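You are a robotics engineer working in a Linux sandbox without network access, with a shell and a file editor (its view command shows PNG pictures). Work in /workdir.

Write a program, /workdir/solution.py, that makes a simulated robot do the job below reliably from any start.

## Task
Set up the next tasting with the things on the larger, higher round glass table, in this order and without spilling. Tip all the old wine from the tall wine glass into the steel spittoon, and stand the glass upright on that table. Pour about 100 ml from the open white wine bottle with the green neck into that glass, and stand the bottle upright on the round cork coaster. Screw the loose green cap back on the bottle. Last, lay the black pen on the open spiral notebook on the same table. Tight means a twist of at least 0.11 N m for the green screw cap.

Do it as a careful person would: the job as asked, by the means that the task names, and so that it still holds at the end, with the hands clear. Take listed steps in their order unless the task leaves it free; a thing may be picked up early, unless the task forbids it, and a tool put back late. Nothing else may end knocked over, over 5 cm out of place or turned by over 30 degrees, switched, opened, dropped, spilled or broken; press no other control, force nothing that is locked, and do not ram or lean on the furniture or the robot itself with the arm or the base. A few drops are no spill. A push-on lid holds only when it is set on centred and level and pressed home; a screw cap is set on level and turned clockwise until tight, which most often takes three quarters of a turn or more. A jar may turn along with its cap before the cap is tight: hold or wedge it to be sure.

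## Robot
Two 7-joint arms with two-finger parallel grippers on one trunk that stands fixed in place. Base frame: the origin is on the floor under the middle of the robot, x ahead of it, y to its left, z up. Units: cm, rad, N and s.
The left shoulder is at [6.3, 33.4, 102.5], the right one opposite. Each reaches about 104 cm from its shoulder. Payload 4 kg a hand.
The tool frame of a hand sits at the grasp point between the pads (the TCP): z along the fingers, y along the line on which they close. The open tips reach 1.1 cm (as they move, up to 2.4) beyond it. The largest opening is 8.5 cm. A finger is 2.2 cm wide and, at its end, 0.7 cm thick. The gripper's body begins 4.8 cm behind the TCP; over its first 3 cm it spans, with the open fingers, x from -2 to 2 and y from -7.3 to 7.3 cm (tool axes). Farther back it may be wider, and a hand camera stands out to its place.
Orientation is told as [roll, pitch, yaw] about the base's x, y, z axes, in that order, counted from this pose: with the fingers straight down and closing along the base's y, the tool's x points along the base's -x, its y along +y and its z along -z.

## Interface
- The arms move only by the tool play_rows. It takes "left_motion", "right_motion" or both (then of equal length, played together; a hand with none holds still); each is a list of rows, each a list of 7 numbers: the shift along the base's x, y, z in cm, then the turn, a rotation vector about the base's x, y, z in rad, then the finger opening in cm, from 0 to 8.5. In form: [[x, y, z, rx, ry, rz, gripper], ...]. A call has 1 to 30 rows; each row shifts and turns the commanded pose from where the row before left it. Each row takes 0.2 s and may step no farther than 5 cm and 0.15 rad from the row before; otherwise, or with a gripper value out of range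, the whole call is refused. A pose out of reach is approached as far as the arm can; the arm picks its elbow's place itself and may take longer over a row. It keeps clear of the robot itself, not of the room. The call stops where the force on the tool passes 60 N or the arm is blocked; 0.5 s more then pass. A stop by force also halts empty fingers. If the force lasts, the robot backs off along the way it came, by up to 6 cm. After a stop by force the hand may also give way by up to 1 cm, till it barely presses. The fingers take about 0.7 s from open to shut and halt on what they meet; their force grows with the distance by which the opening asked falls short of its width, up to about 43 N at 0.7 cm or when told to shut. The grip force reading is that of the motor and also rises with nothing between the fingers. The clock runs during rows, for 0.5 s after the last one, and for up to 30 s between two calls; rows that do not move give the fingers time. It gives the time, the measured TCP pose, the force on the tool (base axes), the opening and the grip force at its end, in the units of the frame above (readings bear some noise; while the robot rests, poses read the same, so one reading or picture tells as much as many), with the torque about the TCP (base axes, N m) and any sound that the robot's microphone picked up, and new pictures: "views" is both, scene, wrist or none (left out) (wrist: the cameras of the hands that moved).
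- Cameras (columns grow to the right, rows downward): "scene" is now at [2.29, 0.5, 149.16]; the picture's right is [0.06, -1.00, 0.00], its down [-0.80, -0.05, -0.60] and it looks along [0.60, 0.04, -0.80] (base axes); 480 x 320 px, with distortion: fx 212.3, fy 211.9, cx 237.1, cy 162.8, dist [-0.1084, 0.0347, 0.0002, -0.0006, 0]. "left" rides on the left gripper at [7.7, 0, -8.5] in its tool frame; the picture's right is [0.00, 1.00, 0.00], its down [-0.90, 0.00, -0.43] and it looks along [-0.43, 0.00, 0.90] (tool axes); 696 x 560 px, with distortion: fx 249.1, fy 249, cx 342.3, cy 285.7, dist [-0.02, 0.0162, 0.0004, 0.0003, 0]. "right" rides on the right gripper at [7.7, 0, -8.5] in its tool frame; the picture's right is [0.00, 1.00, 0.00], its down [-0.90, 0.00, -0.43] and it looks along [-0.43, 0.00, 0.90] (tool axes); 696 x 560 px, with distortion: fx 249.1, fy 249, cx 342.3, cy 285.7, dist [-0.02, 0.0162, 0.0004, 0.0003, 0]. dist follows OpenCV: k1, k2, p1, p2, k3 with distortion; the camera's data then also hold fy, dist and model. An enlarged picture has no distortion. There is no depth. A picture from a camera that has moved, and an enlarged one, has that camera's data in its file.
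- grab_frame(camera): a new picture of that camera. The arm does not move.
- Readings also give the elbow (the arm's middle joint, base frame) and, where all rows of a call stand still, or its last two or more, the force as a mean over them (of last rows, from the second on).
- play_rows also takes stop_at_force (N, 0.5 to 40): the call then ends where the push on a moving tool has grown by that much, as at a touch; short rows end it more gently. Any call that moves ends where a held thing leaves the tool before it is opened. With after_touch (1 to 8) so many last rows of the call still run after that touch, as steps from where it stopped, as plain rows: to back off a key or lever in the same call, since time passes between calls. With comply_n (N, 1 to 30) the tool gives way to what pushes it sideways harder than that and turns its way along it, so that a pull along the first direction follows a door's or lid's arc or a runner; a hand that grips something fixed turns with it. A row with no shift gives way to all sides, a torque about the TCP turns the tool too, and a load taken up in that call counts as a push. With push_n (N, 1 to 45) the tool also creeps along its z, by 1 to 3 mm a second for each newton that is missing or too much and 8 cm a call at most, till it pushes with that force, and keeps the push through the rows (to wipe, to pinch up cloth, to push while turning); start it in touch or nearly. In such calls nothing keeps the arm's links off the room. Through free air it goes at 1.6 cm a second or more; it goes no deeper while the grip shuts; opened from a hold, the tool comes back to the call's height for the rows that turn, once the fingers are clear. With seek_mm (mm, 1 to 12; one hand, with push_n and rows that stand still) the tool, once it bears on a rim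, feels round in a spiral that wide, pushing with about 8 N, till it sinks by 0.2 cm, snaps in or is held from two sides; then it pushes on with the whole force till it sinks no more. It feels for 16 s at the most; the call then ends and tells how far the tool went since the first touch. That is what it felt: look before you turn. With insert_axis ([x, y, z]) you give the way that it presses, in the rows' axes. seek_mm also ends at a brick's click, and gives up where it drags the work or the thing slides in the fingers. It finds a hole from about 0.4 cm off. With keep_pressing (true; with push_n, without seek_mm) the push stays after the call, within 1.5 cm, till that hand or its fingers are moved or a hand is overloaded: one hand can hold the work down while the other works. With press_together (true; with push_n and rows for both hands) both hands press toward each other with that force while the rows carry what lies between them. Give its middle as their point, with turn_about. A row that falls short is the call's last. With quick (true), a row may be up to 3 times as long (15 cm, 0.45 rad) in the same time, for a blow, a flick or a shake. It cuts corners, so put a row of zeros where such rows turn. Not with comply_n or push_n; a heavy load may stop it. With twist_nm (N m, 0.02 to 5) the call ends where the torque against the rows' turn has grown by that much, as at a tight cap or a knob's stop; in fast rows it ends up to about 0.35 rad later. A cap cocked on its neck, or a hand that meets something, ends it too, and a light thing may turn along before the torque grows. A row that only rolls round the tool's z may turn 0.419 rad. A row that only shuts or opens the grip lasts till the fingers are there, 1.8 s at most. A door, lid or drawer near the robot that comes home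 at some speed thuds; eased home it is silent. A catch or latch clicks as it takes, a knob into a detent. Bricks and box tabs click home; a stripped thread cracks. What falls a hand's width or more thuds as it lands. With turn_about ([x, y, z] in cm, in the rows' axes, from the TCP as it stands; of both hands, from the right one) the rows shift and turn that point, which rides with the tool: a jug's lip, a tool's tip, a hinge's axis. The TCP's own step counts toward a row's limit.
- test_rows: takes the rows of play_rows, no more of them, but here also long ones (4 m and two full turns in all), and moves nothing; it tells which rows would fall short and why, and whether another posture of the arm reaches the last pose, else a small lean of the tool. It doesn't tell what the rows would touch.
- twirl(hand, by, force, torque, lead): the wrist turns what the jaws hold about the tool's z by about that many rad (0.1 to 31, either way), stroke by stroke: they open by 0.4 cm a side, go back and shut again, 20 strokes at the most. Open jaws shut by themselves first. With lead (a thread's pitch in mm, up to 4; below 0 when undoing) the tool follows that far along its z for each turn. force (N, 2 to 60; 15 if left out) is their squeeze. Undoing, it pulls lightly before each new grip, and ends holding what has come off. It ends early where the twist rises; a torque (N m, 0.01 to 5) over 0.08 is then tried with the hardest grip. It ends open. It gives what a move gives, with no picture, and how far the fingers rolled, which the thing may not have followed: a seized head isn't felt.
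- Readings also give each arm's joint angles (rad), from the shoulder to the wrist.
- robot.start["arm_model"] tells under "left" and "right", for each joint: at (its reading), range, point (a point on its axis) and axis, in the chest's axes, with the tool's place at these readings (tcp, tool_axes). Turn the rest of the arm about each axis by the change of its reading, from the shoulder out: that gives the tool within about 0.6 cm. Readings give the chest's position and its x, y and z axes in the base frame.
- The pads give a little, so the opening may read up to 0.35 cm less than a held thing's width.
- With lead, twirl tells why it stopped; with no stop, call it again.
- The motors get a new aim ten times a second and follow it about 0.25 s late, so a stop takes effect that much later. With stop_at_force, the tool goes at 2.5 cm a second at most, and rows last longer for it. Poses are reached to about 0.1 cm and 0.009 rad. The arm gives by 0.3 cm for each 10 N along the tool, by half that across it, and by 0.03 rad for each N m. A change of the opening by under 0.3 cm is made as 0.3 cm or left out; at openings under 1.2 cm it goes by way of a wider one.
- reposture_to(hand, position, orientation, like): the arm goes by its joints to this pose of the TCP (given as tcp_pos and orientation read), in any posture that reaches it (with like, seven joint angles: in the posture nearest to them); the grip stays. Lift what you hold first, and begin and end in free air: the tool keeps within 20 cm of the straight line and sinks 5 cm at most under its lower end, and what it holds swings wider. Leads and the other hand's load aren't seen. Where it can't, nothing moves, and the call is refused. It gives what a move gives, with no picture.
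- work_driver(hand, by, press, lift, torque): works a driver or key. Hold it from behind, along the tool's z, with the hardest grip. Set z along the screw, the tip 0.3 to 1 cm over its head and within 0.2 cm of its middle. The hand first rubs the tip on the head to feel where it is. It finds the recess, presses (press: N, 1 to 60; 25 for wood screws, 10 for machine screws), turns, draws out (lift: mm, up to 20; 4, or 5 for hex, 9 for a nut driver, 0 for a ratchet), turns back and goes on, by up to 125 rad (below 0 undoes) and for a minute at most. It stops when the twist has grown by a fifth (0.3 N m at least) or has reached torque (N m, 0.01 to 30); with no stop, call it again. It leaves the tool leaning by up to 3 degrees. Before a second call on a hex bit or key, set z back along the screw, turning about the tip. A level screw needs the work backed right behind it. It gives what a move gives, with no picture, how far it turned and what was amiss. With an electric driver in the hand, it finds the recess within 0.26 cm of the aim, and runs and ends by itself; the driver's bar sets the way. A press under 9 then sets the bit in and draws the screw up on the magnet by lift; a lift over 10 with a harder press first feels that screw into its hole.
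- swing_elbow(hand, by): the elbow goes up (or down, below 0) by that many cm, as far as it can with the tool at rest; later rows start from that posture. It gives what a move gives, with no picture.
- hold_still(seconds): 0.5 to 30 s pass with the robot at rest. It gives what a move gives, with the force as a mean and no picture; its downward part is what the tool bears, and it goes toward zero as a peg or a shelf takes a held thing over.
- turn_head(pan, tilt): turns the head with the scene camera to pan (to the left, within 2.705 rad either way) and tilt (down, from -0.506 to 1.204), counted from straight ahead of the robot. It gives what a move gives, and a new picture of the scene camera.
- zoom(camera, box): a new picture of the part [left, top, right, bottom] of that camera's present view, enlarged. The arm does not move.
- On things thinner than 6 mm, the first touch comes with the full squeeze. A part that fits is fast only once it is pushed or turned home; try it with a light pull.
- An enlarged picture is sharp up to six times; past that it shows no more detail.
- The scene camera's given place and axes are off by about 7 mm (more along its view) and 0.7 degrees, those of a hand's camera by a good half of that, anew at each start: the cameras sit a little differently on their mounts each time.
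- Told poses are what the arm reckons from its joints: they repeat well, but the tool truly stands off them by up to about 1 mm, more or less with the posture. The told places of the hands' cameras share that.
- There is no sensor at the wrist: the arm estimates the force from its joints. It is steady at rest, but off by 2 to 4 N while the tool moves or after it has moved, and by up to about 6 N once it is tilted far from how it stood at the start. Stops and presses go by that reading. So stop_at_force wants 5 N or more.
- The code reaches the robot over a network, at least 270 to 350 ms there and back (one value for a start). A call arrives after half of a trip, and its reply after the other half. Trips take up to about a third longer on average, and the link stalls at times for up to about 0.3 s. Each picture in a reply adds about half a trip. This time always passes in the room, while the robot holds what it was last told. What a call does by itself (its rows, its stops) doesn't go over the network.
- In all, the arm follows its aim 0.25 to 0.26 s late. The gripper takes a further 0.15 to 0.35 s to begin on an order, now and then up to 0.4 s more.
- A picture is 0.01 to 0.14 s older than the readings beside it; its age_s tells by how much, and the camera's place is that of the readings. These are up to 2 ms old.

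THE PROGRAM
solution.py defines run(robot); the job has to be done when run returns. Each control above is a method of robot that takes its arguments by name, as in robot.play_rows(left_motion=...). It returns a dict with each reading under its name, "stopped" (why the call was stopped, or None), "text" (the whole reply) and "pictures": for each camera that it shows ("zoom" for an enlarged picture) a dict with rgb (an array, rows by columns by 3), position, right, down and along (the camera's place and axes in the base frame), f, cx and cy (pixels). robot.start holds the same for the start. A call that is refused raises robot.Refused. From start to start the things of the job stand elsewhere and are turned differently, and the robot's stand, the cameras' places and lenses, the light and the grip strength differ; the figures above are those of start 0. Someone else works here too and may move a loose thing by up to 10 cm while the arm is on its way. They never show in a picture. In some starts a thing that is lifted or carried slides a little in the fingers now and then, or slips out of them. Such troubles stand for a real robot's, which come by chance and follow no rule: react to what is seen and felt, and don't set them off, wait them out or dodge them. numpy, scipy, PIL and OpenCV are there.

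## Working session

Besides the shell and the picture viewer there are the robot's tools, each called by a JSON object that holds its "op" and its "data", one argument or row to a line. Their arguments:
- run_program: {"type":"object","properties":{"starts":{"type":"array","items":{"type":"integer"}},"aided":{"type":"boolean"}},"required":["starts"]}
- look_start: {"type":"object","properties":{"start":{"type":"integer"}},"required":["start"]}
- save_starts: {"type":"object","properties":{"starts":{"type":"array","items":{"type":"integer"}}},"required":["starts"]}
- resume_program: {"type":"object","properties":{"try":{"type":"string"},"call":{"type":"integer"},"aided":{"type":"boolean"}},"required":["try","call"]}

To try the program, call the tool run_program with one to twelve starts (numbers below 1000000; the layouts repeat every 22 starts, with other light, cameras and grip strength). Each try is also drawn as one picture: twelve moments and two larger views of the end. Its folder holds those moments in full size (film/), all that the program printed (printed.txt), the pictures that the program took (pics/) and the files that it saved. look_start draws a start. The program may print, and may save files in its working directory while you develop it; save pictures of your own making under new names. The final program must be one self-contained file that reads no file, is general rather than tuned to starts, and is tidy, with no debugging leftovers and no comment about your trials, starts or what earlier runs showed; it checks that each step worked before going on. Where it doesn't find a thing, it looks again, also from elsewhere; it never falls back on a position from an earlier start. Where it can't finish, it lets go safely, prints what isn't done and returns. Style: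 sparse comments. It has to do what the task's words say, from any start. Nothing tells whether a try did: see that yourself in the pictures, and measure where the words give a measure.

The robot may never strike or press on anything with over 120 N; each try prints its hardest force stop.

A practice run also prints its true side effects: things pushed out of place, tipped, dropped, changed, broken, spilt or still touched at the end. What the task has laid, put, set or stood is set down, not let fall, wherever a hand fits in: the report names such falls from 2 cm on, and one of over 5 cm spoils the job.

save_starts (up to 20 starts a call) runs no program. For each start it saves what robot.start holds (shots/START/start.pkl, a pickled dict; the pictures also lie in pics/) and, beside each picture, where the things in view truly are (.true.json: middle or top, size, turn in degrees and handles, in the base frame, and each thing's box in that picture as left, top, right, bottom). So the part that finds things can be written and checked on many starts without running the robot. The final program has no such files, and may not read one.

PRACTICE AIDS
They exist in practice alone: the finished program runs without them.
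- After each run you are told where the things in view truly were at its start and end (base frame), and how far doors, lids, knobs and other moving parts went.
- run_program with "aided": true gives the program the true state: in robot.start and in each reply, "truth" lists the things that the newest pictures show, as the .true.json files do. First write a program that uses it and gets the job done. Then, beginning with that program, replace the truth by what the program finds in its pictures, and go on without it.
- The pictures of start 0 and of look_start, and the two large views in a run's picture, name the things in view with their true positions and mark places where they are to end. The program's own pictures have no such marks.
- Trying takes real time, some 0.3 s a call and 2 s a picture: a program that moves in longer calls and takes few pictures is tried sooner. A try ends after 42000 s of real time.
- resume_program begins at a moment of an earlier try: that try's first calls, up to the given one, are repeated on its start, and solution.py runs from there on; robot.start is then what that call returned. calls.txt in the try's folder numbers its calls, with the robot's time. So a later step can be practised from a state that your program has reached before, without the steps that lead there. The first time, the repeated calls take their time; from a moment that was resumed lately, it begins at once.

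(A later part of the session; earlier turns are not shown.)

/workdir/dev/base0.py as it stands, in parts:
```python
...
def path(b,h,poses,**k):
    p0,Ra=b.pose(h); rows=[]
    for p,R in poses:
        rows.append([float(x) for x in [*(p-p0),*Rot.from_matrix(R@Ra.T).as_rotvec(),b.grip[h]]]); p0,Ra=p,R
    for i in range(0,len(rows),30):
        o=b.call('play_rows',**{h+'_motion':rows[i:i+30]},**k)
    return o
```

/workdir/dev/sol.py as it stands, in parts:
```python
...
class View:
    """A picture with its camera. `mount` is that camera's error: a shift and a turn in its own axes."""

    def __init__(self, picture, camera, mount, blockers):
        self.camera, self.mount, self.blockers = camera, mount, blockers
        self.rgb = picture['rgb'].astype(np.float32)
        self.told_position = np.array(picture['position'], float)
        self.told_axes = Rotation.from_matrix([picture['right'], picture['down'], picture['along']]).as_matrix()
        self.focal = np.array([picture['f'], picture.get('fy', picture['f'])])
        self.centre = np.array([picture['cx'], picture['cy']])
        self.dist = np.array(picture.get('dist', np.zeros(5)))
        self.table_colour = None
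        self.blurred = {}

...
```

View /workdir/dev/v/a.png

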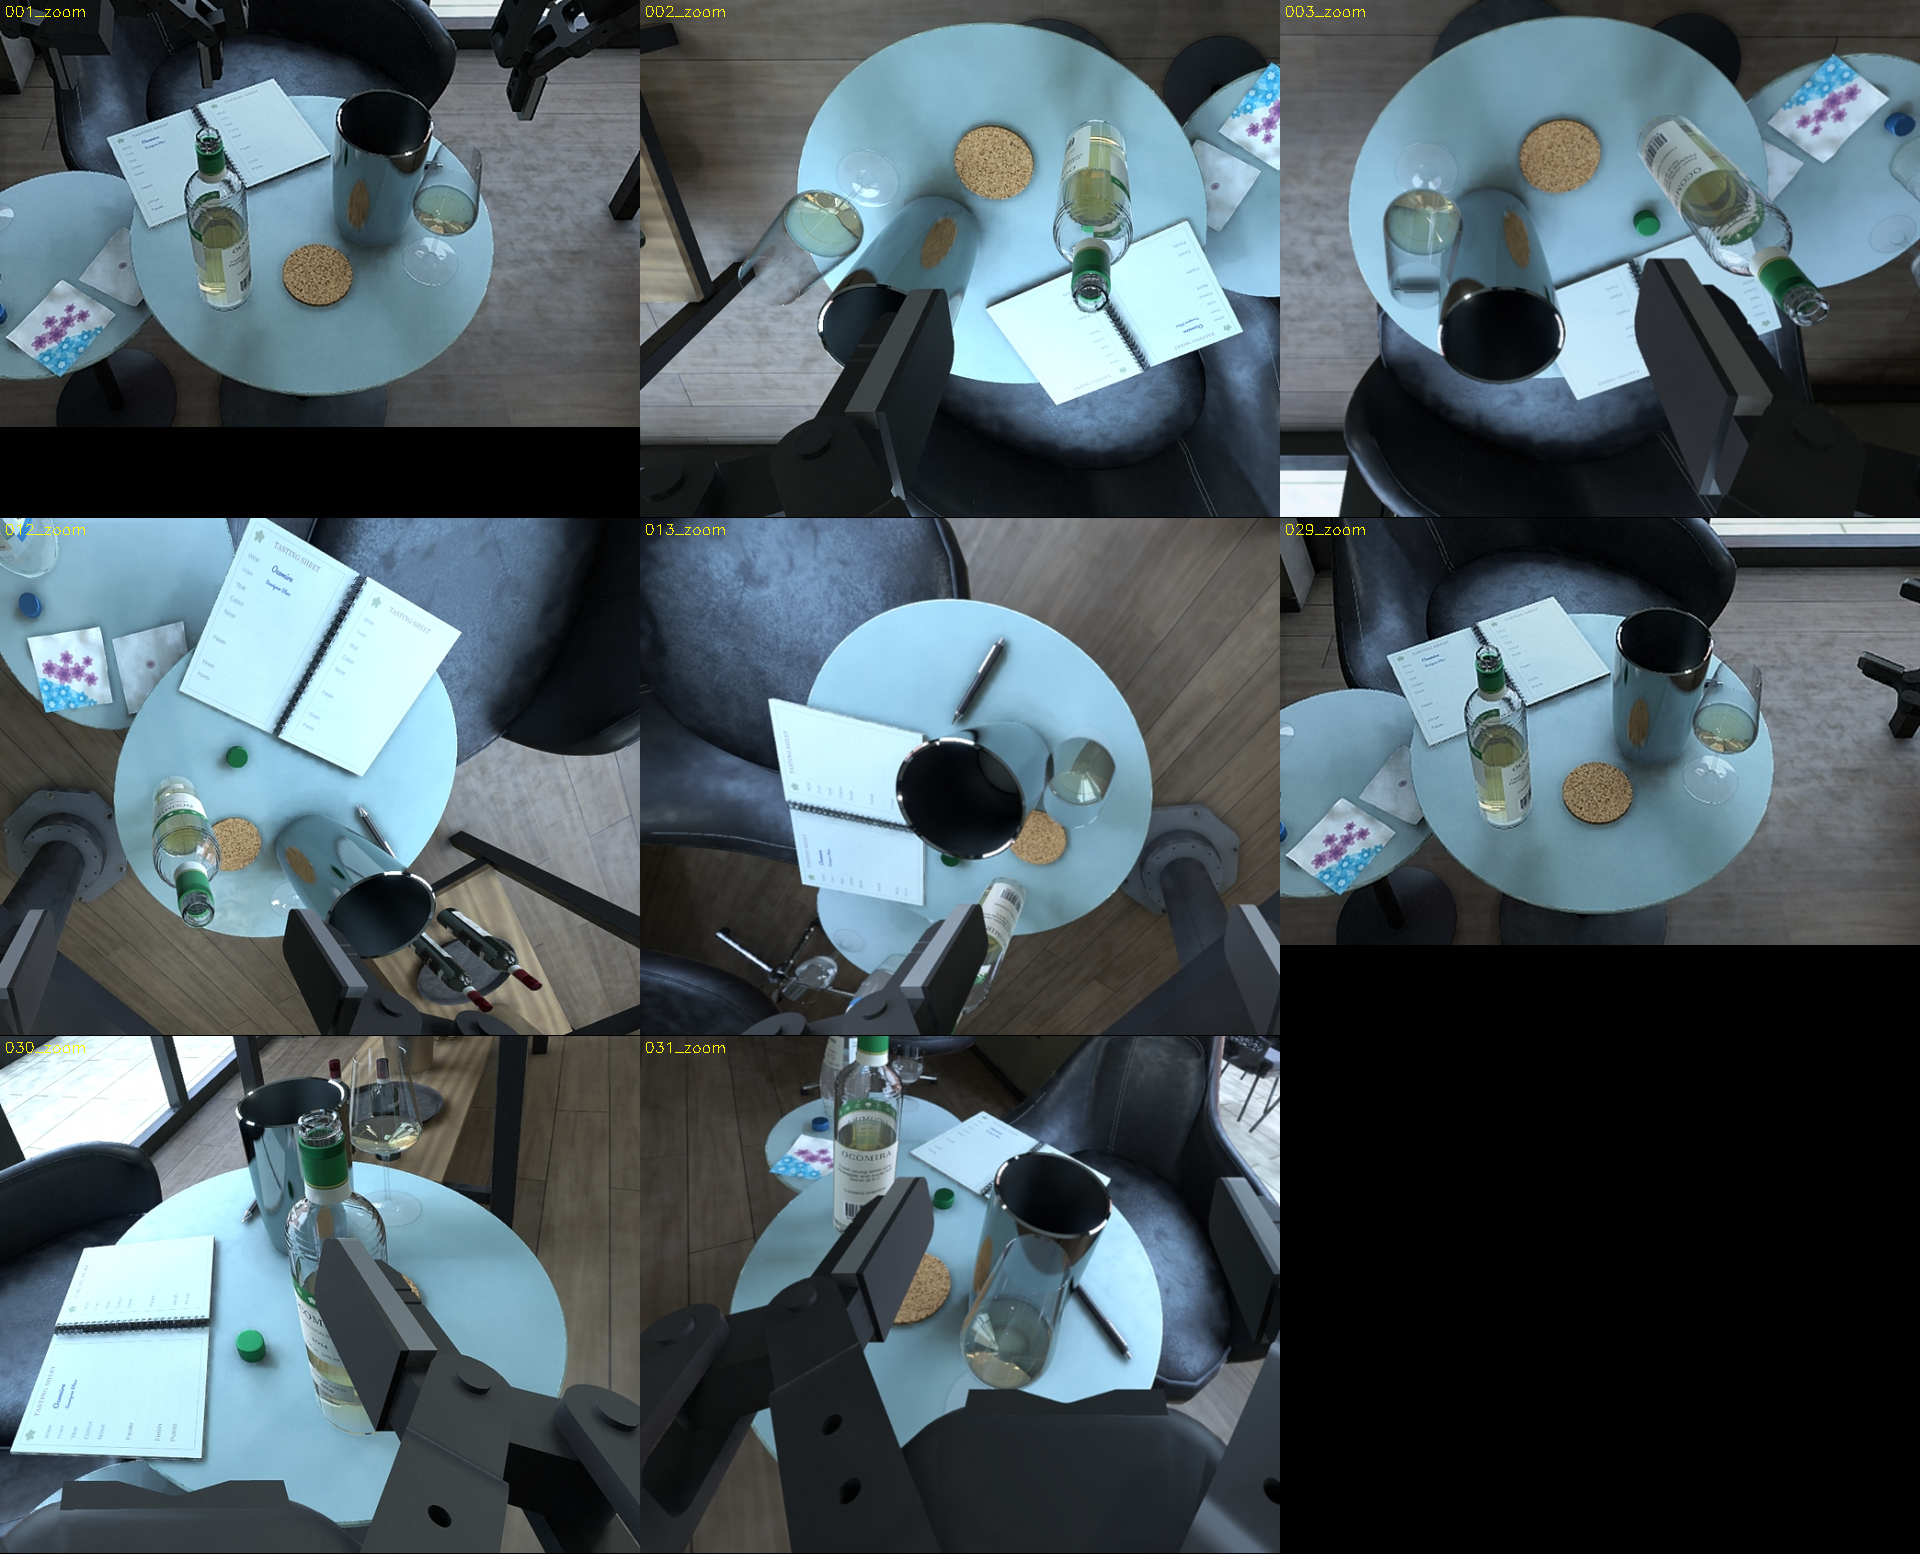

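{"op": "run_program", "data": {
  "starts": [24,25,26,27,28,29,30,31,32,33],
  "aided": true
}}

```text
start 24: the program ran to its end; ended at 62 s after 22 calls; force stops 0; side effects: none; picture: runs/012_start24/film.png
truly, at the start (base frame, cm): wine glass middle [57.0, -12.0, 77.4], turned -90.0 degrees; steel spittoon middle [65.0, -4.0, 76.4], turned -90.0 degrees; high glass table top [65.0, 5.0, 66.0], turned -90.0 degrees; white wine bottle middle [54.9, 18.0, 81.7], turned -104.0 degrees; coaster middle [53.2, 1.9, 66.3], turned -176.0 degrees; black ballpoint pen middle [69.0, 2.1, 66.6], turned 85.0 degrees; open spiral notebook middle [82.5, 14.9, 66.6], turned 110.0 degrees
truly, at the end (base frame, cm): wine glass middle [57.0, -12.0, 77.4], turned -90.0 degrees; steel spittoon middle [65.0, -4.0, 76.4], turned -90.0 degrees; high glass table top [65.0, 5.0, 66.0], turned -90.0 degrees; white wine bottle middle [54.9, 18.0, 81.7], turned -104.0 degrees; coaster middle [53.2, 1.9, 66.3], turned -176.0 degrees; black ballpoint pen middle [69.0, 2.1, 66.6], turned 85.0 degrees; open spiral notebook middle [82.5, 14.9, 66.6], turned 110.0 degrees
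left [ 0.21300521  0.47016285  0.14227782  1.04044701 -0.06442642  1.6349973
 -0.9631489 ] True
13.5 [ 0.229  0.473  0.169  1.037 -0.075  1.641 -0.953]
right [ 0.37863401  0.53632837  0.11243006  0.93042164 -0.05772394  1.67751
 -1.16048148] True
26.1 [ 0.387  0.538  0.134  0.927 -0.073  1.681 -1.154]
43.5 [-0.817  0.548 -0.023  2.304  1.698 -1.536 -0.003] [ 47.12  31.13 106.51]
60.5 [-0.817  0.55  -0.023  2.304  1.7   -1.539  0.007] [ 47.1  -31.1  106.49]

start 25: the program ran to its end; ended at 62 s after 22 calls; force stops 0; side effects: none; picture: runs/012_start25/film.png
truly, at the start (base frame, cm): wine glass middle [48.5, -6.9, 77.4], turned 74.0 degrees; steel spittoon middle [64.9, -4.4, 77.1], turned -89.0 degrees; high glass table top [65.0, 5.0, 66.0], turned -90.0 degrees; white wine bottle middle [57.0, 12.4, 81.7], turned 5.0 degrees; coaster middle [46.0, 5.0, 66.3], turned -90.0 degrees; black ballpoint pen middle [62.4, -0.8, 66.6], turned 91.0 degrees; open spiral notebook middle [78.5, 18.0, 66.6], turned 172.0 degrees
truly, at the end (base frame, cm): wine glass middle [48.5, -6.9, 77.4], turned 74.0 degrees; steel spittoon middle [64.9, -4.4, 77.1], turned -89.0 degrees; high glass table top [65.0, 5.0, 66.0], turned -90.0 degrees; white wine bottle middle [57.0, 12.4, 81.7], turned 5.0 degrees; coaster middle [46.0, 5.0, 66.3], turned -90.0 degrees; black ballpoint pen middle [62.4, -0.8, 66.6], turned 91.0 degrees; open spiral notebook middle [78.5, 18.0, 66.6], turned 172.0 degrees
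left [ 0.21258961  0.46942895  0.14228016  1.03991804 -0.06432992  1.63634619
 -0.96268994] True
13.7 [ 0.222  0.473  0.161  1.035 -0.073  1.642 -0.951]
right [ 0.37913049  0.53588564  0.11235393  0.92942682 -0.05768561  1.6788442
 -1.16102613] True
26.4 [ 0.393  0.541  0.141  0.922 -0.073  1.686 -1.148]
43.8 [-0.824  0.548 -0.031  2.299  1.702 -1.531 -0.009] [ 47.15  31.2  106.46]
60.8 [-0.827  0.548 -0.035  2.302  1.7   -1.529  0.003] [ 47.13 -31.21 106.43]

start 26: the program ran to its end; ended at 63 s after 22 calls; force stops 0; side effects: none; picture: runs/012_start26/film.png
truly, at the start (base frame, cm): wine glass middle [45.8, -4.8, 77.4], turned 157.0 degrees; steel spittoon middle [60.0, 1.0, 76.4], turned -90.0 degrees; high glass table top [60.0, 10.0, 66.0], turned -90.0 degrees; white wine bottle middle [50.0, 24.8, 81.7], turned -156.0 degrees; coaster middle [45.0, 10.3, 66.3], turned -127.0 degrees; black ballpoint pen middle [59.0, -9.6, 66.6], turned -44.0 degrees; open spiral notebook middle [79.4, 17.0, 66.6], turned 95.0 degrees
truly, at the end (base frame, cm): wine glass middle [45.8, -4.8, 77.4], turned 157.0 degrees; steel spittoon middle [60.0, 1.0, 76.4], turned -90.0 degrees; high glass table top [60.0, 10.0, 66.0], turned -90.0 degrees; white wine bottle middle [50.0, 24.8, 81.7], turned -156.0 degrees; coaster middle [45.0, 10.3, 66.3], turned -127.0 degrees; black ballpoint pen middle [59.0, -9.6, 66.6], turned -44.0 degrees; open spiral notebook middle [79.4, 17.0, 66.6], turned 95.0 degrees; green screw cap middle [59.0, 21.5, 66.9], turned -90.0 degrees
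left [ 0.13511478  0.32670666  0.14147242  1.25688922 -0.04522031  1.5609026
 -0.87354118] True
13.3 [ 0.15   0.326  0.159  1.257 -0.049  1.559 -0.874]
right [ 0.48866896  0.45886285  0.06690338  1.05548084 -0.02960691  1.62815847
 -1.30283163] True
26.1 [ 0.508  0.463  0.101  1.051 -0.045  1.634 -1.293]
43.6 [-0.82   0.553 -0.024  2.302  1.7   -1.539  0.005] [ 47.11  31.21 106.42]
61.2 [-0.822  0.55  -0.028  2.304  1.7   -1.536  0.   ] [ 47.08 -31.17 106.52]

start 27: the program ran to its end; ended at 65 s after 22 calls; force stops 0; side effects: none; picture: runs/012_start27/film.png
truly, at the start (base frame, cm): wine glass middle [47.0, -17.0, 77.4], turned -90.0 degrees; steel spittoon middle [55.0, -9.0, 76.4], turned -90.0 degrees; high glass table top [55.0, 0.0, 66.0], turned -90.0 degrees; white wine bottle middle [42.0, 15.0, 81.7], turned -90.0 degrees; coaster middle [36.0, 0.0, 66.3], turned -90.0 degrees; black ballpoint pen middle [64.3, -17.0, 66.6], turned 0.0 degrees; open spiral notebook middle [73.6, 10.2, 66.6], turned 117.0 degrees
truly, at the end (base frame, cm): wine glass middle [47.0, -17.0, 77.4], turned -90.0 degrees; steel spittoon middle [55.0, -9.0, 76.4], turned -90.0 degrees; high glass table top [55.0, 0.0, 66.0], turned -90.0 degrees; white wine bottle middle [42.0, 15.0, 81.7], turned -90.0 degrees; coaster middle [36.0, 0.0, 66.3], turned -90.0 degrees; black ballpoint pen middle [64.3, -17.0, 66.6], turned 0.0 degrees; open spiral notebook middle [73.6, 10.2, 66.6], turned 117.0 degrees; green screw cap middle [54.0, 11.5, 66.9], turned -90.0 degrees; mineral water bottle middle [49.1, 52.2, 71.6], turned -92.0 degrees
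left [ 0.32735761  0.24701689  0.0535961   1.36602921 -0.01310179  1.52887944
 -1.14766116] True
14.2 [ 0.332  0.25   0.061  1.363 -0.017  1.532 -1.143]
right [ 0.32793893  0.24740172  0.05339301  1.36542489 -0.01305404  1.52919529
 -1.14814446] True
27.1 [ 0.367  0.248  0.105  1.365 -0.023  1.531 -1.134]
45.6 [-0.82   0.553 -0.026  2.297  1.702 -1.539  0.   ] [ 47.16  31.2  106.51]
62.9 [-0.829  0.552 -0.037  2.297  1.705 -1.531 -0.009] [ 47.14 -31.24 106.45]

start 28: the program ran to its end; ended at 64 s after 22 calls; force stops 0; side effects: none; picture: runs/012_start28/film.png
truly, at the start (base frame, cm): wine glass middle [50.7, -18.4, 77.4], turned 144.0 degrees; steel spittoon middle [65.0, -14.0, 76.4], turned -90.0 degrees; high glass table top [65.0, -5.0, 66.0], turned -90.0 degrees; white wine bottle middle [52.6, 8.4, 81.7], turned 125.0 degrees; coaster middle [51.8, -4.6, 66.3], turned -167.0 degrees; black ballpoint pen middle [73.4, -22.3, 66.5], turned 129.0 degrees; open spiral notebook middle [83.6, 5.2, 66.6], turned 117.0 degrees
truly, at the end (base frame, cm): wine glass middle [50.7, -18.4, 77.4], turned 144.0 degrees; steel spittoon middle [65.0, -14.0, 76.4], turned -90.0 degrees; high glass table top [65.0, -5.0, 66.0], turned -90.0 degrees; white wine bottle middle [52.6, 8.4, 81.7], turned 125.0 degrees; coaster middle [51.8, -4.6, 66.3], turned -167.0 degrees; black ballpoint pen middle [73.4, -22.3, 66.5], turned 129.0 degrees; open spiral notebook middle [83.6, 5.2, 66.6], turned 117.0 degrees; mineral water bottle middle [59.1, 47.2, 71.6], turned -92.0 degrees
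left [ 0.37873221  0.53578053  0.11225659  0.93085874 -0.0576824   1.67768021
 -1.16102071] True
14.3 [ 0.377  0.541  0.11   0.92  -0.056  1.686 -1.159]
right [ 0.21302979  0.47029324  0.14230741  1.03979617 -0.06435112  1.63549137
 -0.96267813] True
26.5 [ 0.227  0.471  0.169  1.04  -0.079  1.637 -0.951]
45.0 [-0.815  0.55  -0.023  2.297  1.702 -1.538 -0.005] [ 47.19  31.18 106.43]
61.8 [-0.826  0.548 -0.035  2.297  1.703 -1.529 -0.005] [ 47.17 -31.22 106.47]

start 29: the program ran to its end; ended at 66 s after 22 calls; force stops 0; side effects: none; picture: runs/012_start29/film.png
truly, at the start (base frame, cm): wine glass middle [43.0, -7.9, 77.4], turned 141.0 degrees; steel spittoon middle [60.3, -1.7, 77.1], turned -89.0 degrees; high glass table top [60.0, 5.0, 66.0], turned -90.0 degrees; white wine bottle middle [45.9, 17.3, 81.7], turned -122.0 degrees; coaster middle [41.0, 5.0, 66.3], turned -90.0 degrees; black ballpoint pen middle [58.5, -9.2, 66.6], turned -12.0 degrees; open spiral notebook middle [75.7, 9.5, 66.6], turned 116.0 degrees
truly, at the end (base frame, cm): wine glass middle [43.0, -7.9, 77.4], turned 141.0 degrees; steel spittoon middle [60.3, -1.7, 77.1], turned -89.0 degrees; high glass table top [60.0, 5.0, 66.0], turned -90.0 degrees; white wine bottle middle [45.9, 17.3, 81.7], turned -122.0 degrees; coaster middle [41.0, 5.0, 66.3], turned -90.0 degrees; black ballpoint pen middle [58.5, -9.2, 66.6], turned -12.0 degrees; open spiral notebook middle [75.7, 9.5, 66.6], turned 116.0 degrees; green screw cap middle [59.0, 16.5, 66.9], turned -90.0 degrees
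left [ 0.22739496  0.33996373  0.11629244  1.23760465 -0.03877422  1.56606217
 -0.99031445] True
15.1 [ 0.236  0.34   0.133  1.237 -0.047  1.567 -0.984]
right [ 0.40459511  0.40603001  0.07805008  1.13878788 -0.03078818  1.59790027
 -1.20604081] True
27.9 [ 0.431  0.407  0.12   1.136 -0.045  1.602 -1.196]
46.3 [-0.829  0.552 -0.035  2.302  1.702 -1.532  0.003] [ 47.09  31.23 106.45]
64.0 [-8.190e-01  5.480e-01 -2.400e-02  2.302e+00  1.702e+00 -1.534e+00
 -2.000e-03] [ 47.09 -31.16 106.47]

start 30: the program ran to its end; ended at 63 s after 22 calls; force stops 0; side effects: none; picture: runs/012_start30/film.png
truly, at the start (base frame, cm): wine glass middle [36.6, -12.6, 77.4], turned -60.0 degrees; steel spittoon middle [50.0, -9.0, 76.4], turned -90.0 degrees; high glass table top [50.0, 0.0, 66.0], turned -90.0 degrees; white wine bottle middle [40.1, 14.0, 81.7], turned 108.0 degrees; coaster middle [39.3, 1.7, 66.3], turned 159.0 degrees; black ballpoint pen middle [57.5, -19.5, 66.6], turned -119.0 degrees; open spiral notebook middle [68.3, 7.9, 66.6], turned -153.0 degrees
truly, at the end (base frame, cm): wine glass middle [36.6, -12.6, 77.4], turned -60.0 degrees; steel spittoon middle [50.0, -9.0, 76.4], turned -90.0 degrees; high glass table top [50.0, 0.0, 66.0], turned -90.0 degrees; white wine bottle middle [40.1, 14.0, 81.7], turned 108.0 degrees; coaster middle [39.3, 1.7, 66.3], turned 159.0 degrees; black ballpoint pen middle [57.5, -19.5, 66.6], turned -119.0 degrees; open spiral notebook middle [68.3, 7.9, 66.6], turned -153.0 degrees; green screw cap middle [49.0, 11.5, 66.9], turned -90.0 degrees; mineral water bottle middle [44.1, 52.2, 71.6], turned -92.0 degrees
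left [ 3.27925362e-01  1.34441388e-01  1.45590553e-03  1.50779686e+00
 -2.33753259e-04  1.49942859e+00 -1.19936012e+00] True
14.2 [ 0.353  0.131  0.028  1.511 -0.002  1.497 -1.196]
right [ 3.28581114e-01  1.34896268e-01  1.42309719e-03  1.50693029e+00
 -2.25838585e-04  1.49984600e+00 -1.19966191e+00] True
26.8 [ 0.374  0.131  0.056  1.511 -0.009  1.497 -1.192]
44.8 [-0.826  0.543 -0.033  2.3    1.7   -1.527 -0.01 ] [ 47.18  31.18 106.55]
61.8 [-0.822  0.555 -0.024  2.3    1.702 -1.541  0.005] [ 47.11 -31.25 106.48]

start 31: the program ran to its end; ended at 66 s after 22 calls; force stops 0; side effects: none; picture: runs/012_start31/film.png
truly, at the start (base frame, cm): wine glass middle [42.0, -12.0, 77.4], turned -90.0 degrees; steel spittoon middle [50.0, -4.0, 76.4], turned -90.0 degrees; high glass table top [50.0, 5.0, 66.0], turned -90.0 degrees; white wine bottle middle [39.0, 24.5, 81.7], turned 118.0 degrees; coaster middle [31.0, 7.0, 66.3], turned -10.0 degrees; black ballpoint pen middle [62.5, -10.1, 66.6], turned -20.0 degrees; open spiral notebook middle [68.6, 15.2, 66.6], turned 117.0 degrees
truly, at the end (base frame, cm): wine glass middle [42.0, -12.0, 77.4], turned -90.0 degrees; steel spittoon middle [50.0, -4.0, 76.4], turned -90.0 degrees; high glass table top [50.0, 5.0, 66.0], turned -90.0 degrees; white wine bottle middle [39.0, 24.5, 81.7], turned 118.0 degrees; coaster middle [31.0, 7.0, 66.3], turned -10.0 degrees; black ballpoint pen middle [62.5, -10.1, 66.6], turned -20.0 degrees; open spiral notebook middle [68.6, 15.2, 66.6], turned 117.0 degrees; green screw cap middle [49.0, 16.5, 66.9], turned -90.0 degrees
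left [ 0.22686507  0.10264978  0.03730148  1.54357181 -0.00373804  1.49554611
 -1.0622761 ] True
14.4 [ 0.265  0.098  0.084  1.548 -0.01   1.492 -1.049]
right [ 0.4273574   0.18083971 -0.02604514  1.45114858  0.00459105  1.50986234
 -1.32572809] True
27.8 [ 0.471  0.18   0.028  1.452 -0.007  1.51  -1.316]
46.0 [-0.813  0.55  -0.019  2.302  1.698 -1.538  0.   ] [ 47.16  31.16 106.46]
64.0 [-0.834  0.552 -0.042  2.302  1.702 -1.527  0.003] [ 47.09 -31.21 106.46]

start 32: the program ran to its end; ended at 66 s after 22 calls; force stops 0; side effects: none; picture: runs/012_start32/film.png
truly, at the start (base frame, cm): wine glass middle [38.2, -14.1, 77.4], turned 90.0 degrees; steel spittoon middle [48.9, -10.7, 76.4], turned -90.0 degrees; high glass table top [50.0, 0.0, 66.0], turned -90.0 degrees; white wine bottle middle [33.0, 11.5, 81.7], turned -131.0 degrees; coaster middle [30.8, -2.3, 66.3], turned -164.0 degrees; black ballpoint pen middle [68.4, -14.7, 66.6], turned -4.0 degrees; open spiral notebook middle [68.4, 10.6, 66.6], turned 56.0 degrees
truly, at the end (base frame, cm): wine glass middle [38.2, -14.1, 77.4], turned 90.0 degrees; steel spittoon middle [48.9, -10.7, 76.4], turned -90.0 degrees; high glass table top [50.0, 0.0, 66.0], turned -90.0 degrees; white wine bottle middle [33.0, 11.5, 81.7], turned -131.0 degrees; coaster middle [30.8, -2.3, 66.3], turned -164.0 degrees; black ballpoint pen middle [68.4, -14.7, 66.6], turned -4.0 degrees; open spiral notebook middle [68.4, 10.6, 66.6], turned 56.0 degrees; green screw cap middle [49.0, 11.5, 66.9], turned -90.0 degrees; mineral water bottle middle [44.1, 52.2, 71.6], turned -92.0 degrees
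left [ 3.27983253e-01  1.34649018e-01  1.70909029e-03  1.50733205e+00
 -1.52128445e-04  1.49958882e+00 -1.19887233e+00] True
14.5 [ 0.382  0.133  0.063  1.508 -0.009  1.499 -1.187]
right [ 3.27909604e-01  1.34327338e-01  1.41915122e-03  1.50768511e+00
 -2.23061877e-04  1.49944874e+00 -1.19921106e+00] True
27.6 [ 0.34   0.134  0.019  1.508 -0.007  1.499 -1.196]
46.5 [-0.817  0.546 -0.023  2.299  1.7   -1.534 -0.003] [ 47.17  31.17 106.49]
64.4 [-8.200e-01  5.480e-01 -2.400e-02  2.302e+00  1.700e+00 -1.536e+00
 -2.000e-03] [ 47.13 -31.23 106.5 ]

start 33: the program ran to its end; ended at 65 s after 23 calls; force stops 0; side effects: none; picture: runs/012_start33/film.png
truly, at the start (base frame, cm): wine glass middle [41.6, -27.0, 77.4], turned 116.0 degrees; steel spittoon middle [55.0, -19.0, 76.4], turned -90.0 degrees; high glass table top [55.0, -10.0, 66.0], turned -90.0 degrees; white wine bottle middle [39.4, 4.0, 81.7], turned 59.0 degrees; coaster middle [42.8, -10.4, 66.3], turned -61.0 degrees; black ballpoint pen middle [61.0, -30.0, 66.6], turned 167.0 degrees; open spiral notebook middle [72.2, -2.2, 66.7], turned -127.0 degrees
truly, at the end (base frame, cm): wine glass middle [41.6, -27.0, 77.4], turned 116.0 degrees; steel spittoon middle [55.0, -19.0, 76.4], turned -90.0 degrees; high glass table top [55.0, -10.0, 66.0], turned -90.0 degrees; white wine bottle middle [39.4, 4.0, 81.7], turned 59.0 degrees; coaster middle [42.8, -10.4, 66.3], turned -61.0 degrees; black ballpoint pen middle [61.0, -30.0, 66.6], turned 167.0 degrees; open spiral notebook middle [72.2, -2.2, 66.7], turned -127.0 degrees; mineral water bottle middle [49.1, 42.2, 71.6], turned -92.0 degrees
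left [ 0.51231681  0.3438491   0.01892479  1.23191885 -0.0064184   1.56579969
 -1.3672757 ] True
14.7 [ 0.534  0.342  0.054  1.236 -0.021  1.566 -1.354]
right [ 0.13542307  0.20542763  0.11431954  1.42115037 -0.02319765  1.51637929
 -0.89469749] True
27.5 [ 0.161  0.204  0.141  1.421 -0.024  1.518 -0.89 ]
46.5 [-0.827  0.548 -0.033  2.302  1.7   -1.529 -0.007] [ 47.12  31.21 106.49]
62.9 [-0.813  0.546 -0.017  2.299  1.703 -1.539 -0.009] [ 47.15 -31.21 106.55]
```

{"op": "run_program", "data": {
  "starts": [34,35,36,37,38,39,40,41,42,43],
  "aided": true
}}

```text
start 34: the program ran to its end; ended at 63 s after 22 calls; force stops 0; side effects: none; picture: runs/013_start34/film.png
truly, at the start (base frame, cm): wine glass middle [46.4, -20.9, 77.4], turned 42.0 degrees; steel spittoon middle [60.0, -14.0, 76.4], turned -90.0 degrees; high glass table top [60.0, -5.0, 66.0], turned -90.0 degrees; white wine bottle middle [53.5, -1.2, 81.7], turned 14.0 degrees; coaster middle [41.8, 0.4, 66.3], turned -81.0 degrees; black ballpoint pen middle [68.3, -19.3, 66.6], turned -44.0 degrees; open spiral notebook middle [76.2, 6.2, 66.6], turned 157.0 degrees
truly, at the end (base frame, cm): wine glass middle [46.4, -20.9, 77.4], turned 42.0 degrees; steel spittoon middle [60.0, -14.0, 76.4], turned -90.0 degrees; white wine bottle middle [53.5, -1.2, 81.7], turned 14.0 degrees; coaster middle [41.8, 0.4, 66.3], turned -81.0 degrees; black ballpoint pen middle [68.3, -19.3, 66.6], turned -44.0 degrees; open spiral notebook middle [76.2, 6.2, 66.6], turned 157.0 degrees; mineral water bottle middle [54.1, 47.2, 71.6], turned -92.0 degrees
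left [ 0.40474451  0.4058088   0.07798134  1.13926553 -0.03073055  1.59762123
 -1.20670553] True
14.1 [ 0.426  0.407  0.119  1.138 -0.051  1.6   -1.187]
right [ 0.227275    0.34016737  0.11626113  1.23767957 -0.03874144  1.56584356
 -0.98976038] True
26.5 [ 0.23   0.339  0.12   1.239 -0.038  1.566 -0.991]
44.8 [-0.831  0.548 -0.042  2.295  1.705 -1.524 -0.009] [ 47.18  31.21 106.47]
61.6 [-8.170e-01  5.500e-01 -2.300e-02  2.300e+00  1.700e+00 -1.538e+00
  2.000e-03] [ 47.15 -31.16 106.52]

start 35: the program ran to its end; ended at 64 s after 22 calls; force stops 0; side effects: none; picture: runs/013_start35/film.png
truly, at the start (base frame, cm): wine glass middle [37.0, -7.2, 77.4], turned -2.0 degrees; steel spittoon middle [48.2, -6.7, 76.4], turned -89.0 degrees; high glass table top [50.0, 5.0, 66.0], turned -90.0 degrees; white wine bottle middle [40.4, 21.7, 81.7], turned -20.0 degrees; coaster middle [35.7, 5.2, 66.3], turned 90.0 degrees; black ballpoint pen middle [61.7, -12.4, 66.6], turned 61.0 degrees; open spiral notebook middle [63.6, 23.1, 66.6], turned 89.0 degrees
truly, at the end (base frame, cm): wine glass middle [37.0, -7.2, 77.4], turned -2.0 degrees; steel spittoon middle [48.2, -6.7, 76.4], turned -89.0 degrees; high glass table top [50.0, 5.0, 66.0], turned -90.0 degrees; white wine bottle middle [40.4, 21.7, 81.7], turned -20.0 degrees; coaster middle [35.7, 5.2, 66.3], turned 90.0 degrees; black ballpoint pen middle [61.7, -12.4, 66.6], turned 61.0 degrees; open spiral notebook middle [63.6, 23.1, 66.6], turned 89.0 degrees; green screw cap middle [49.0, 16.5, 66.9], turned -90.0 degrees
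left [ 0.22642479  0.10195956  0.03709986  1.54434335 -0.00380747  1.49522719
 -1.0621167 ] True
14.2 [ 0.283  0.099  0.098  1.546 -0.005  1.494 -1.059]
right [ 0.42786586  0.18051488 -0.02645292  1.45138214  0.00469272  1.50974997
 -1.32666429] True
27.2 [ 0.466  0.178  0.026  1.456 -0.007  1.506 -1.314]
45.0 [-0.827  0.552 -0.037  2.299  1.702 -1.529  0.   ] [ 47.16  31.2  106.43]
62.5 [-0.831  0.55  -0.037  2.3    1.703 -1.527 -0.005] [ 47.11 -31.22 106.42]

start 36: the program ran to its end; ended at 62 s after 22 calls; force stops 0; side effects: none; picture: runs/013_start36/film.png
truly, at the start (base frame, cm): wine glass middle [52.0, -17.3, 77.4], turned 0.0 degrees; steel spittoon middle [65.0, -9.0, 76.8], turned -90.0 degrees; high glass table top [65.0, 0.0, 66.0], turned -90.0 degrees; white wine bottle middle [54.9, 13.2, 81.7], turned -100.0 degrees; coaster middle [51.1, -4.4, 66.3], turned 165.0 degrees; black ballpoint pen middle [71.0, -16.1, 66.6], turned -51.0 degrees; open spiral notebook middle [82.4, 3.6, 66.6], turned 20.0 degrees
truly, at the end (base frame, cm): wine glass middle [52.0, -17.3, 77.4], turned 0.0 degrees; steel spittoon middle [65.0, -9.0, 76.8], turned -90.0 degrees; high glass table top [65.0, 0.0, 66.0], turned -90.0 degrees; white wine bottle middle [54.9, 13.2, 81.7], turned -100.0 degrees; coaster middle [51.1, -4.4, 66.3], turned 165.0 degrees; black ballpoint pen middle [71.0, -16.1, 66.6], turned -51.0 degrees; open spiral notebook middle [82.4, 3.6, 66.6], turned 20.0 degrees
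left [ 0.29718685  0.49626438  0.12546613  0.99657832 -0.0598788   1.65181818
 -1.06463579] True
13.8 [ 0.311  0.494  0.15   1.002 -0.07   1.649 -1.052]
right [ 0.29725781  0.49670441  0.12539222  0.99609926 -0.0598854   1.65211179
 -1.0642087 ] True
26.2 [ 0.3    0.499  0.136  0.993 -0.068  1.656 -1.054]
43.9 [-0.819  0.552 -0.023  2.299  1.705 -1.539 -0.003] [ 47.09  31.19 106.47]
60.6 [-0.826  0.552 -0.03   2.302  1.702 -1.536  0.005] [ 47.08 -31.24 106.51]

start 37: the program ran to its end; ended at 64 s after 22 calls; force stops 0; side effects: none; picture: runs/013_start37/film.png
truly, at the start (base frame, cm): wine glass middle [46.8, -19.2, 77.4], turned 70.0 degrees; steel spittoon middle [60.0, -14.0, 76.4], turned -90.0 degrees; high glass table top [60.0, -5.0, 66.0], turned -90.0 degrees; white wine bottle middle [48.1, 9.1, 81.7], turned -55.0 degrees; coaster middle [50.2, -4.9, 66.3], turned 26.0 degrees; black ballpoint pen middle [73.1, -21.5, 66.6], turned 164.0 degrees; open spiral notebook middle [72.4, 10.1, 66.6], turned 113.0 degrees
truly, at the end (base frame, cm): wine glass middle [46.8, -19.2, 77.4], turned 70.0 degrees; steel spittoon middle [60.0, -14.0, 76.4], turned -90.0 degrees; high glass table top [60.0, -5.0, 66.0], turned -90.0 degrees; white wine bottle middle [48.1, 9.1, 81.7], turned -55.0 degrees; coaster middle [50.2, -4.9, 66.3], turned 26.0 degrees; black ballpoint pen middle [73.1, -21.5, 66.6], turned 164.0 degrees; open spiral notebook middle [72.4, 10.1, 66.6], turned 113.0 degrees; mineral water bottle middle [54.1, 47.2, 71.6], turned -92.0 degrees
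left [ 0.40424738  0.40578303  0.07835903  1.13921857 -0.03094773  1.59761458
 -1.20583645] True
14.5 [ 0.428  0.407  0.12   1.138 -0.049  1.6   -1.192]
right [ 0.22766486  0.33997197  0.11598868  1.23822283 -0.03868099  1.56561294
 -0.99055725] True
26.9 [ 0.232  0.34   0.127  1.237 -0.044  1.567 -0.983]
45.8 [-8.200e-01  5.520e-01 -2.800e-02  2.302e+00  1.698e+00 -1.538e+00
  2.000e-03] [ 47.13  31.17 106.48]
62.5 [-8.200e-01  5.500e-01 -2.600e-02  2.300e+00  1.702e+00 -1.534e+00
  2.000e-03] [ 47.1  -31.17 106.46]

start 38: the program ran to its end; ended at 65 s after 22 calls; force stops 0; side effects: none; picture: runs/013_start38/film.png
truly, at the start (base frame, cm): wine glass middle [42.9, -18.5, 77.4], turned -94.0 degrees; steel spittoon middle [55.0, -9.0, 76.4], turned -90.0 degrees; high glass table top [55.0, 0.0, 66.0], turned -90.0 degrees; white wine bottle middle [39.1, 15.2, 81.7], turned -158.0 degrees; coaster middle [41.5, 1.0, 66.3], turned -37.0 degrees; black ballpoint pen middle [59.6, -17.8, 66.6], turned 145.0 degrees; open spiral notebook middle [73.5, 6.2, 66.6], turned -116.0 degrees
truly, at the end (base frame, cm): wine glass middle [42.9, -18.5, 77.4], turned -94.0 degrees; steel spittoon middle [55.0, -9.0, 76.4], turned -90.0 degrees; high glass table top [55.0, 0.0, 66.0], turned -90.0 degrees; white wine bottle middle [39.1, 15.2, 81.7], turned -158.0 degrees; coaster middle [41.5, 1.0, 66.3], turned -37.0 degrees; black ballpoint pen middle [59.6, -17.8, 66.6], turned 145.0 degrees; open spiral notebook middle [73.5, 6.2, 66.6], turned -116.0 degrees; green screw cap middle [54.0, 11.5, 66.9], turned -90.0 degrees; mineral water bottle middle [49.1, 52.2, 71.6], turned -92.0 degrees
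left [ 0.32730326  0.24751016  0.0538692   1.36524125 -0.01328651  1.5292274
 -1.14754517] True
14.5 [ 0.33   0.25   0.056  1.363 -0.012  1.532 -1.152]
right [ 0.32795026  0.24769589  0.05362908  1.36501595 -0.01316059  1.5292064
 -1.14786918] True
27.1 [ 0.361  0.248  0.105  1.367 -0.03   1.531 -1.131]
45.6 [-8.330e-01  5.520e-01 -4.000e-02  2.302e+00  1.700e+00 -1.529e+00
  2.000e-03] [ 47.11  31.21 106.47]
62.9 [-0.815  0.546 -0.019  2.299  1.703 -1.538 -0.005] [ 47.14 -31.25 106.47]

start 39: the program ran to its end; ended at 64 s after 22 calls; force stops 0; side effects: none; picture: runs/013_start39/film.png
truly, at the start (base frame, cm): wine glass middle [47.4, -13.7, 77.4], turned 5.0 degrees; steel spittoon middle [58.0, -10.2, 76.4], turned -91.0 degrees; high glass table top [60.0, 0.0, 66.0], turned -90.0 degrees; white wine bottle middle [43.4, 15.4, 81.7], turned -102.0 degrees; coaster middle [45.7, 4.1, 66.3], turned 2.0 degrees; black ballpoint pen middle [68.1, -15.1, 66.6], turned -168.0 degrees; open spiral notebook middle [75.2, 2.4, 66.6], turned -88.0 degrees
truly, at the end (base frame, cm): wine glass middle [47.4, -13.7, 77.4], turned 5.0 degrees; steel spittoon middle [58.0, -10.2, 76.4], turned -91.0 degrees; high glass table top [60.0, 0.0, 66.0], turned -90.0 degrees; white wine bottle middle [43.4, 15.4, 81.7], turned -102.0 degrees; coaster middle [45.7, 4.1, 66.3], turned 2.0 degrees; black ballpoint pen middle [68.1, -15.1, 66.6], turned -168.0 degrees; open spiral notebook middle [75.2, 2.4, 66.6], turned -88.0 degrees
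left [ 0.31675095  0.36578151  0.09487564  1.19936874 -0.03388218  1.5780048
 -1.10115253] True
14.1 [ 0.335  0.367  0.126  1.199 -0.049  1.58  -1.091]
right [ 0.31792695  0.36639319  0.09455547  1.19851862 -0.03385574  1.5780226
 -1.10239578] True
26.6 [ 0.332  0.367  0.117  1.197 -0.042  1.58  -1.098]
44.9 [-8.190e-01  5.450e-01 -2.400e-02  2.304e+00  1.696e+00 -1.532e+00
 -2.000e-03] [ 47.15  31.16 106.48]
62.0 [-0.829  0.55  -0.035  2.3    1.702 -1.531 -0.005] [ 47.13 -31.27 106.47]

start 40: the simulator could not run this start; take another

start 41: the program ran to its end; ended at 63 s after 22 calls; force stops 0; side effects: none; picture: runs/013_start41/film.png
truly, at the start (base frame, cm): wine glass middle [47.0, -22.0, 77.4], turned -90.0 degrees; steel spittoon middle [55.1, -14.8, 76.8], turned -92.0 degrees; high glass table top [55.0, -5.0, 66.0], turned -90.0 degrees; white wine bottle middle [37.8, 9.7, 81.7], turned -105.0 degrees; coaster middle [53.2, -7.1, 66.4], turned 82.0 degrees; black ballpoint pen middle [67.1, -16.2, 66.6], turned -136.0 degrees; open spiral notebook middle [69.8, 9.8, 66.6], turned 115.0 degrees
truly, at the end (base frame, cm): wine glass middle [47.0, -22.0, 77.4], turned -90.0 degrees; steel spittoon middle [55.1, -14.8, 76.8], turned -92.0 degrees; high glass table top [55.0, -5.0, 66.0], turned -90.0 degrees; white wine bottle middle [37.8, 9.7, 81.7], turned -105.0 degrees; coaster middle [53.2, -7.1, 66.4], turned 82.0 degrees; black ballpoint pen middle [67.1, -16.2, 66.6], turned -136.0 degrees; open spiral notebook middle [69.8, 9.8, 66.6], turned 115.0 degrees; mineral water bottle middle [49.1, 47.2, 71.6], turned -92.0 degrees
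left [ 0.42165845  0.28926585  0.03230189  1.30842255 -0.00927679  1.54406597
 -1.26305707] True
14.3 [ 0.435  0.29   0.054  1.307 -0.019  1.545 -1.255]
right [ 0.23174006  0.21902833  0.08131782  1.40252202 -0.01757686  1.52084662
 -1.02405333] True
26.6 [ 0.208  0.222  0.051  1.398 -0.01   1.525 -1.031]
44.9 [-8.170e-01  5.500e-01 -2.300e-02  2.300e+00  1.702e+00 -1.539e+00
  2.000e-03] [ 47.12  31.18 106.5 ]
61.5 [-0.824  0.552 -0.031  2.304  1.696 -1.534  0.005] [ 47.15 -31.21 106.48]

start 42: the program ran to its end; ended at 65 s after 22 calls; force stops 0; side effects: none; picture: runs/013_start42/film.png
truly, at the start (base frame, cm): wine glass middle [67.4, -14.4, 77.4], turned -93.0 degrees; steel spittoon middle [55.0, -9.0, 76.4], turned -90.0 degrees; high glass table top [55.0, 0.0, 66.0], turned -90.0 degrees; white wine bottle middle [42.9, 18.5, 81.7], turned 91.0 degrees; coaster middle [36.5, -3.3, 66.3], turned -9.0 degrees; black ballpoint pen middle [47.6, 0.0, 66.6], turned 155.0 degrees; open spiral notebook middle [72.8, 10.0, 66.6], turned -99.0 degrees
truly, at the end (base frame, cm): wine glass middle [67.4, -14.4, 77.4], turned -93.0 degrees; steel spittoon middle [55.0, -9.0, 76.4], turned -90.0 degrees; high glass table top [55.0, 0.0, 66.0], turned -90.0 degrees; white wine bottle middle [42.9, 18.5, 81.7], turned 91.0 degrees; coaster middle [36.5, -3.3, 66.3], turned -9.0 degrees; black ballpoint pen middle [47.6, 0.0, 66.6], turned 155.0 degrees; open spiral notebook middle [72.8, 10.0, 66.6], turned -99.0 degrees; green screw cap middle [54.0, 11.5, 66.9], turned -90.0 degrees; mineral water bottle middle [49.1, 52.2, 71.6], turned -92.0 degrees
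left [ 0.32773226  0.24745238  0.05360064  1.36554637 -0.01308545  1.52897437
 -1.14816469] True
14.5 [ 0.367  0.248  0.105  1.367 -0.023  1.529 -1.138]
right [ 0.32793678  0.2478229   0.05334423  1.36499597 -0.01313772  1.52929209
 -1.14797084] True
27.2 [ 0.339  0.248  0.066  1.365 -0.016  1.531 -1.145]
45.7 [-8.260e-01  5.500e-01 -3.500e-02  2.302e+00  1.698e+00 -1.531e+00
  2.000e-03] [ 47.18  31.22 106.48]
63.0 [-8.170e-01  5.520e-01 -2.100e-02  2.297e+00  1.703e+00 -1.541e+00
 -2.000e-03] [ 47.13 -31.21 106.49]

start 43: the program ran to its end; ended at 63 s after 23 calls; force stops 0; side effects: none; picture: runs/013_start43/film.png
truly, at the start (base frame, cm): wine glass middle [49.7, -6.3, 77.4], turned -85.0 degrees; steel spittoon middle [65.0, 1.0, 76.4], turned -90.0 degrees; high glass table top [65.0, 10.0, 66.0], turned -90.0 degrees; white wine bottle middle [52.9, 22.5, 81.7], turned -75.0 degrees; coaster middle [48.8, 8.8, 66.3], turned -14.0 degrees; black ballpoint pen middle [59.9, -5.9, 66.6], turned 24.0 degrees; open spiral notebook middle [82.5, 20.1, 66.6], turned -78.0 degrees
truly, at the end (base frame, cm): wine glass middle [49.7, -6.3, 77.4], turned -85.0 degrees; steel spittoon middle [65.0, 1.0, 76.4], turned -90.0 degrees; high glass table top [65.0, 10.0, 66.0], turned -90.0 degrees; white wine bottle middle [52.9, 22.5, 81.7], turned -75.0 degrees; coaster middle [48.8, 8.8, 66.3], turned -14.0 degrees; black ballpoint pen middle [59.9, -5.9, 66.6], turned 24.0 degrees; open spiral notebook middle [82.5, 20.1, 66.6], turned -78.0 degrees; green screw cap middle [64.0, 21.5, 66.9], turned -90.0 degrees
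left [ 0.12628418  0.45758877  0.16147879  1.06079412 -0.07124445  1.62828444
 -0.85807522] True
13.7 [ 0.138  0.459  0.19   1.059 -0.087  1.632 -0.846]
right [ 0.45595368  0.59137668  0.10275647  0.83482569 -0.05784401  1.71781108
 -1.2517621 ] True
26.6 [ 0.457  0.593  0.108  0.833 -0.063  1.721 -1.25 ]
44.0 [-0.817  0.546 -0.023  2.3    1.7   -1.536 -0.007] [ 47.13  31.19 106.48]
61.5 [-0.831  0.552 -0.038  2.302  1.7   -1.531  0.   ] [ 47.09 -31.16 106.53]
```

```bash
cd /workdir
cat > dev/data.py <<'E'
import glob,pickle,sys,numpy as np,cv2
sys.path.insert(0,'/workdir/dev')
import sol
from sol import *
FILES={int(f.split('start')[1].split('/')[0]):f for f in sorted(glob.glob('/workdir/runs/*/survey.pkl'))}
STARTS=sorted(FILES)
def load(s):
    d=pickle.load(open(FILES[s],'rb'))
    mounts={n:np.zeros(6) for n in ('scene','left','right')}
    views=[View(v,v['camera'],mounts[v['camera']],v['blockers']) for v in d['views']]
    return views,mounts,d['truth'],d['start']
def sheet(ims,cols,out='/workdir/dev/v/a.png',labels=None):
    ims=[np.clip(i,0,255).astype(np.uint8) for i in ims]
    ims=[np.ascontiguousarray(np.dstack([i]*3) if i.ndim==2 else i) for i in ims]
    h=max(i.shape[0] for i in ims); w=max(i.shape[1] for i in ims)
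    o=[]
    for k,i in enumerate(ims):
        p=np.zeros((h,w,3),np.uint8); p[:i.shape[0],:i.shape[1]]=i
        if labels: cv2.putText(p,str(labels[k]),(3,14),0,.5,(255,255,0),1)
        o.append(p)
    while len(o)%cols: o.append(np.zeros_like(o[0]))
    cv2.imwrite(out,np.vstack([np.hstack(o[i:i+cols]) for i in range(0,len(o),cols)])[...,::-1])
E
cat > dev/t2.py <<'E'
from data import *
ims=[];lab=[]
for s in STARTS:
    V,M,th,st=load(s)
    ims.append(cv2.resize(V[4].rgb[40:520,60:600],None,fx=.6,fy=.6,interpolation=cv2.INTER_AREA)); lab.append(s)
sheet(ims,6,labels=lab)
E
cd dev; python3 t2.py
```

```text
(no output)
```

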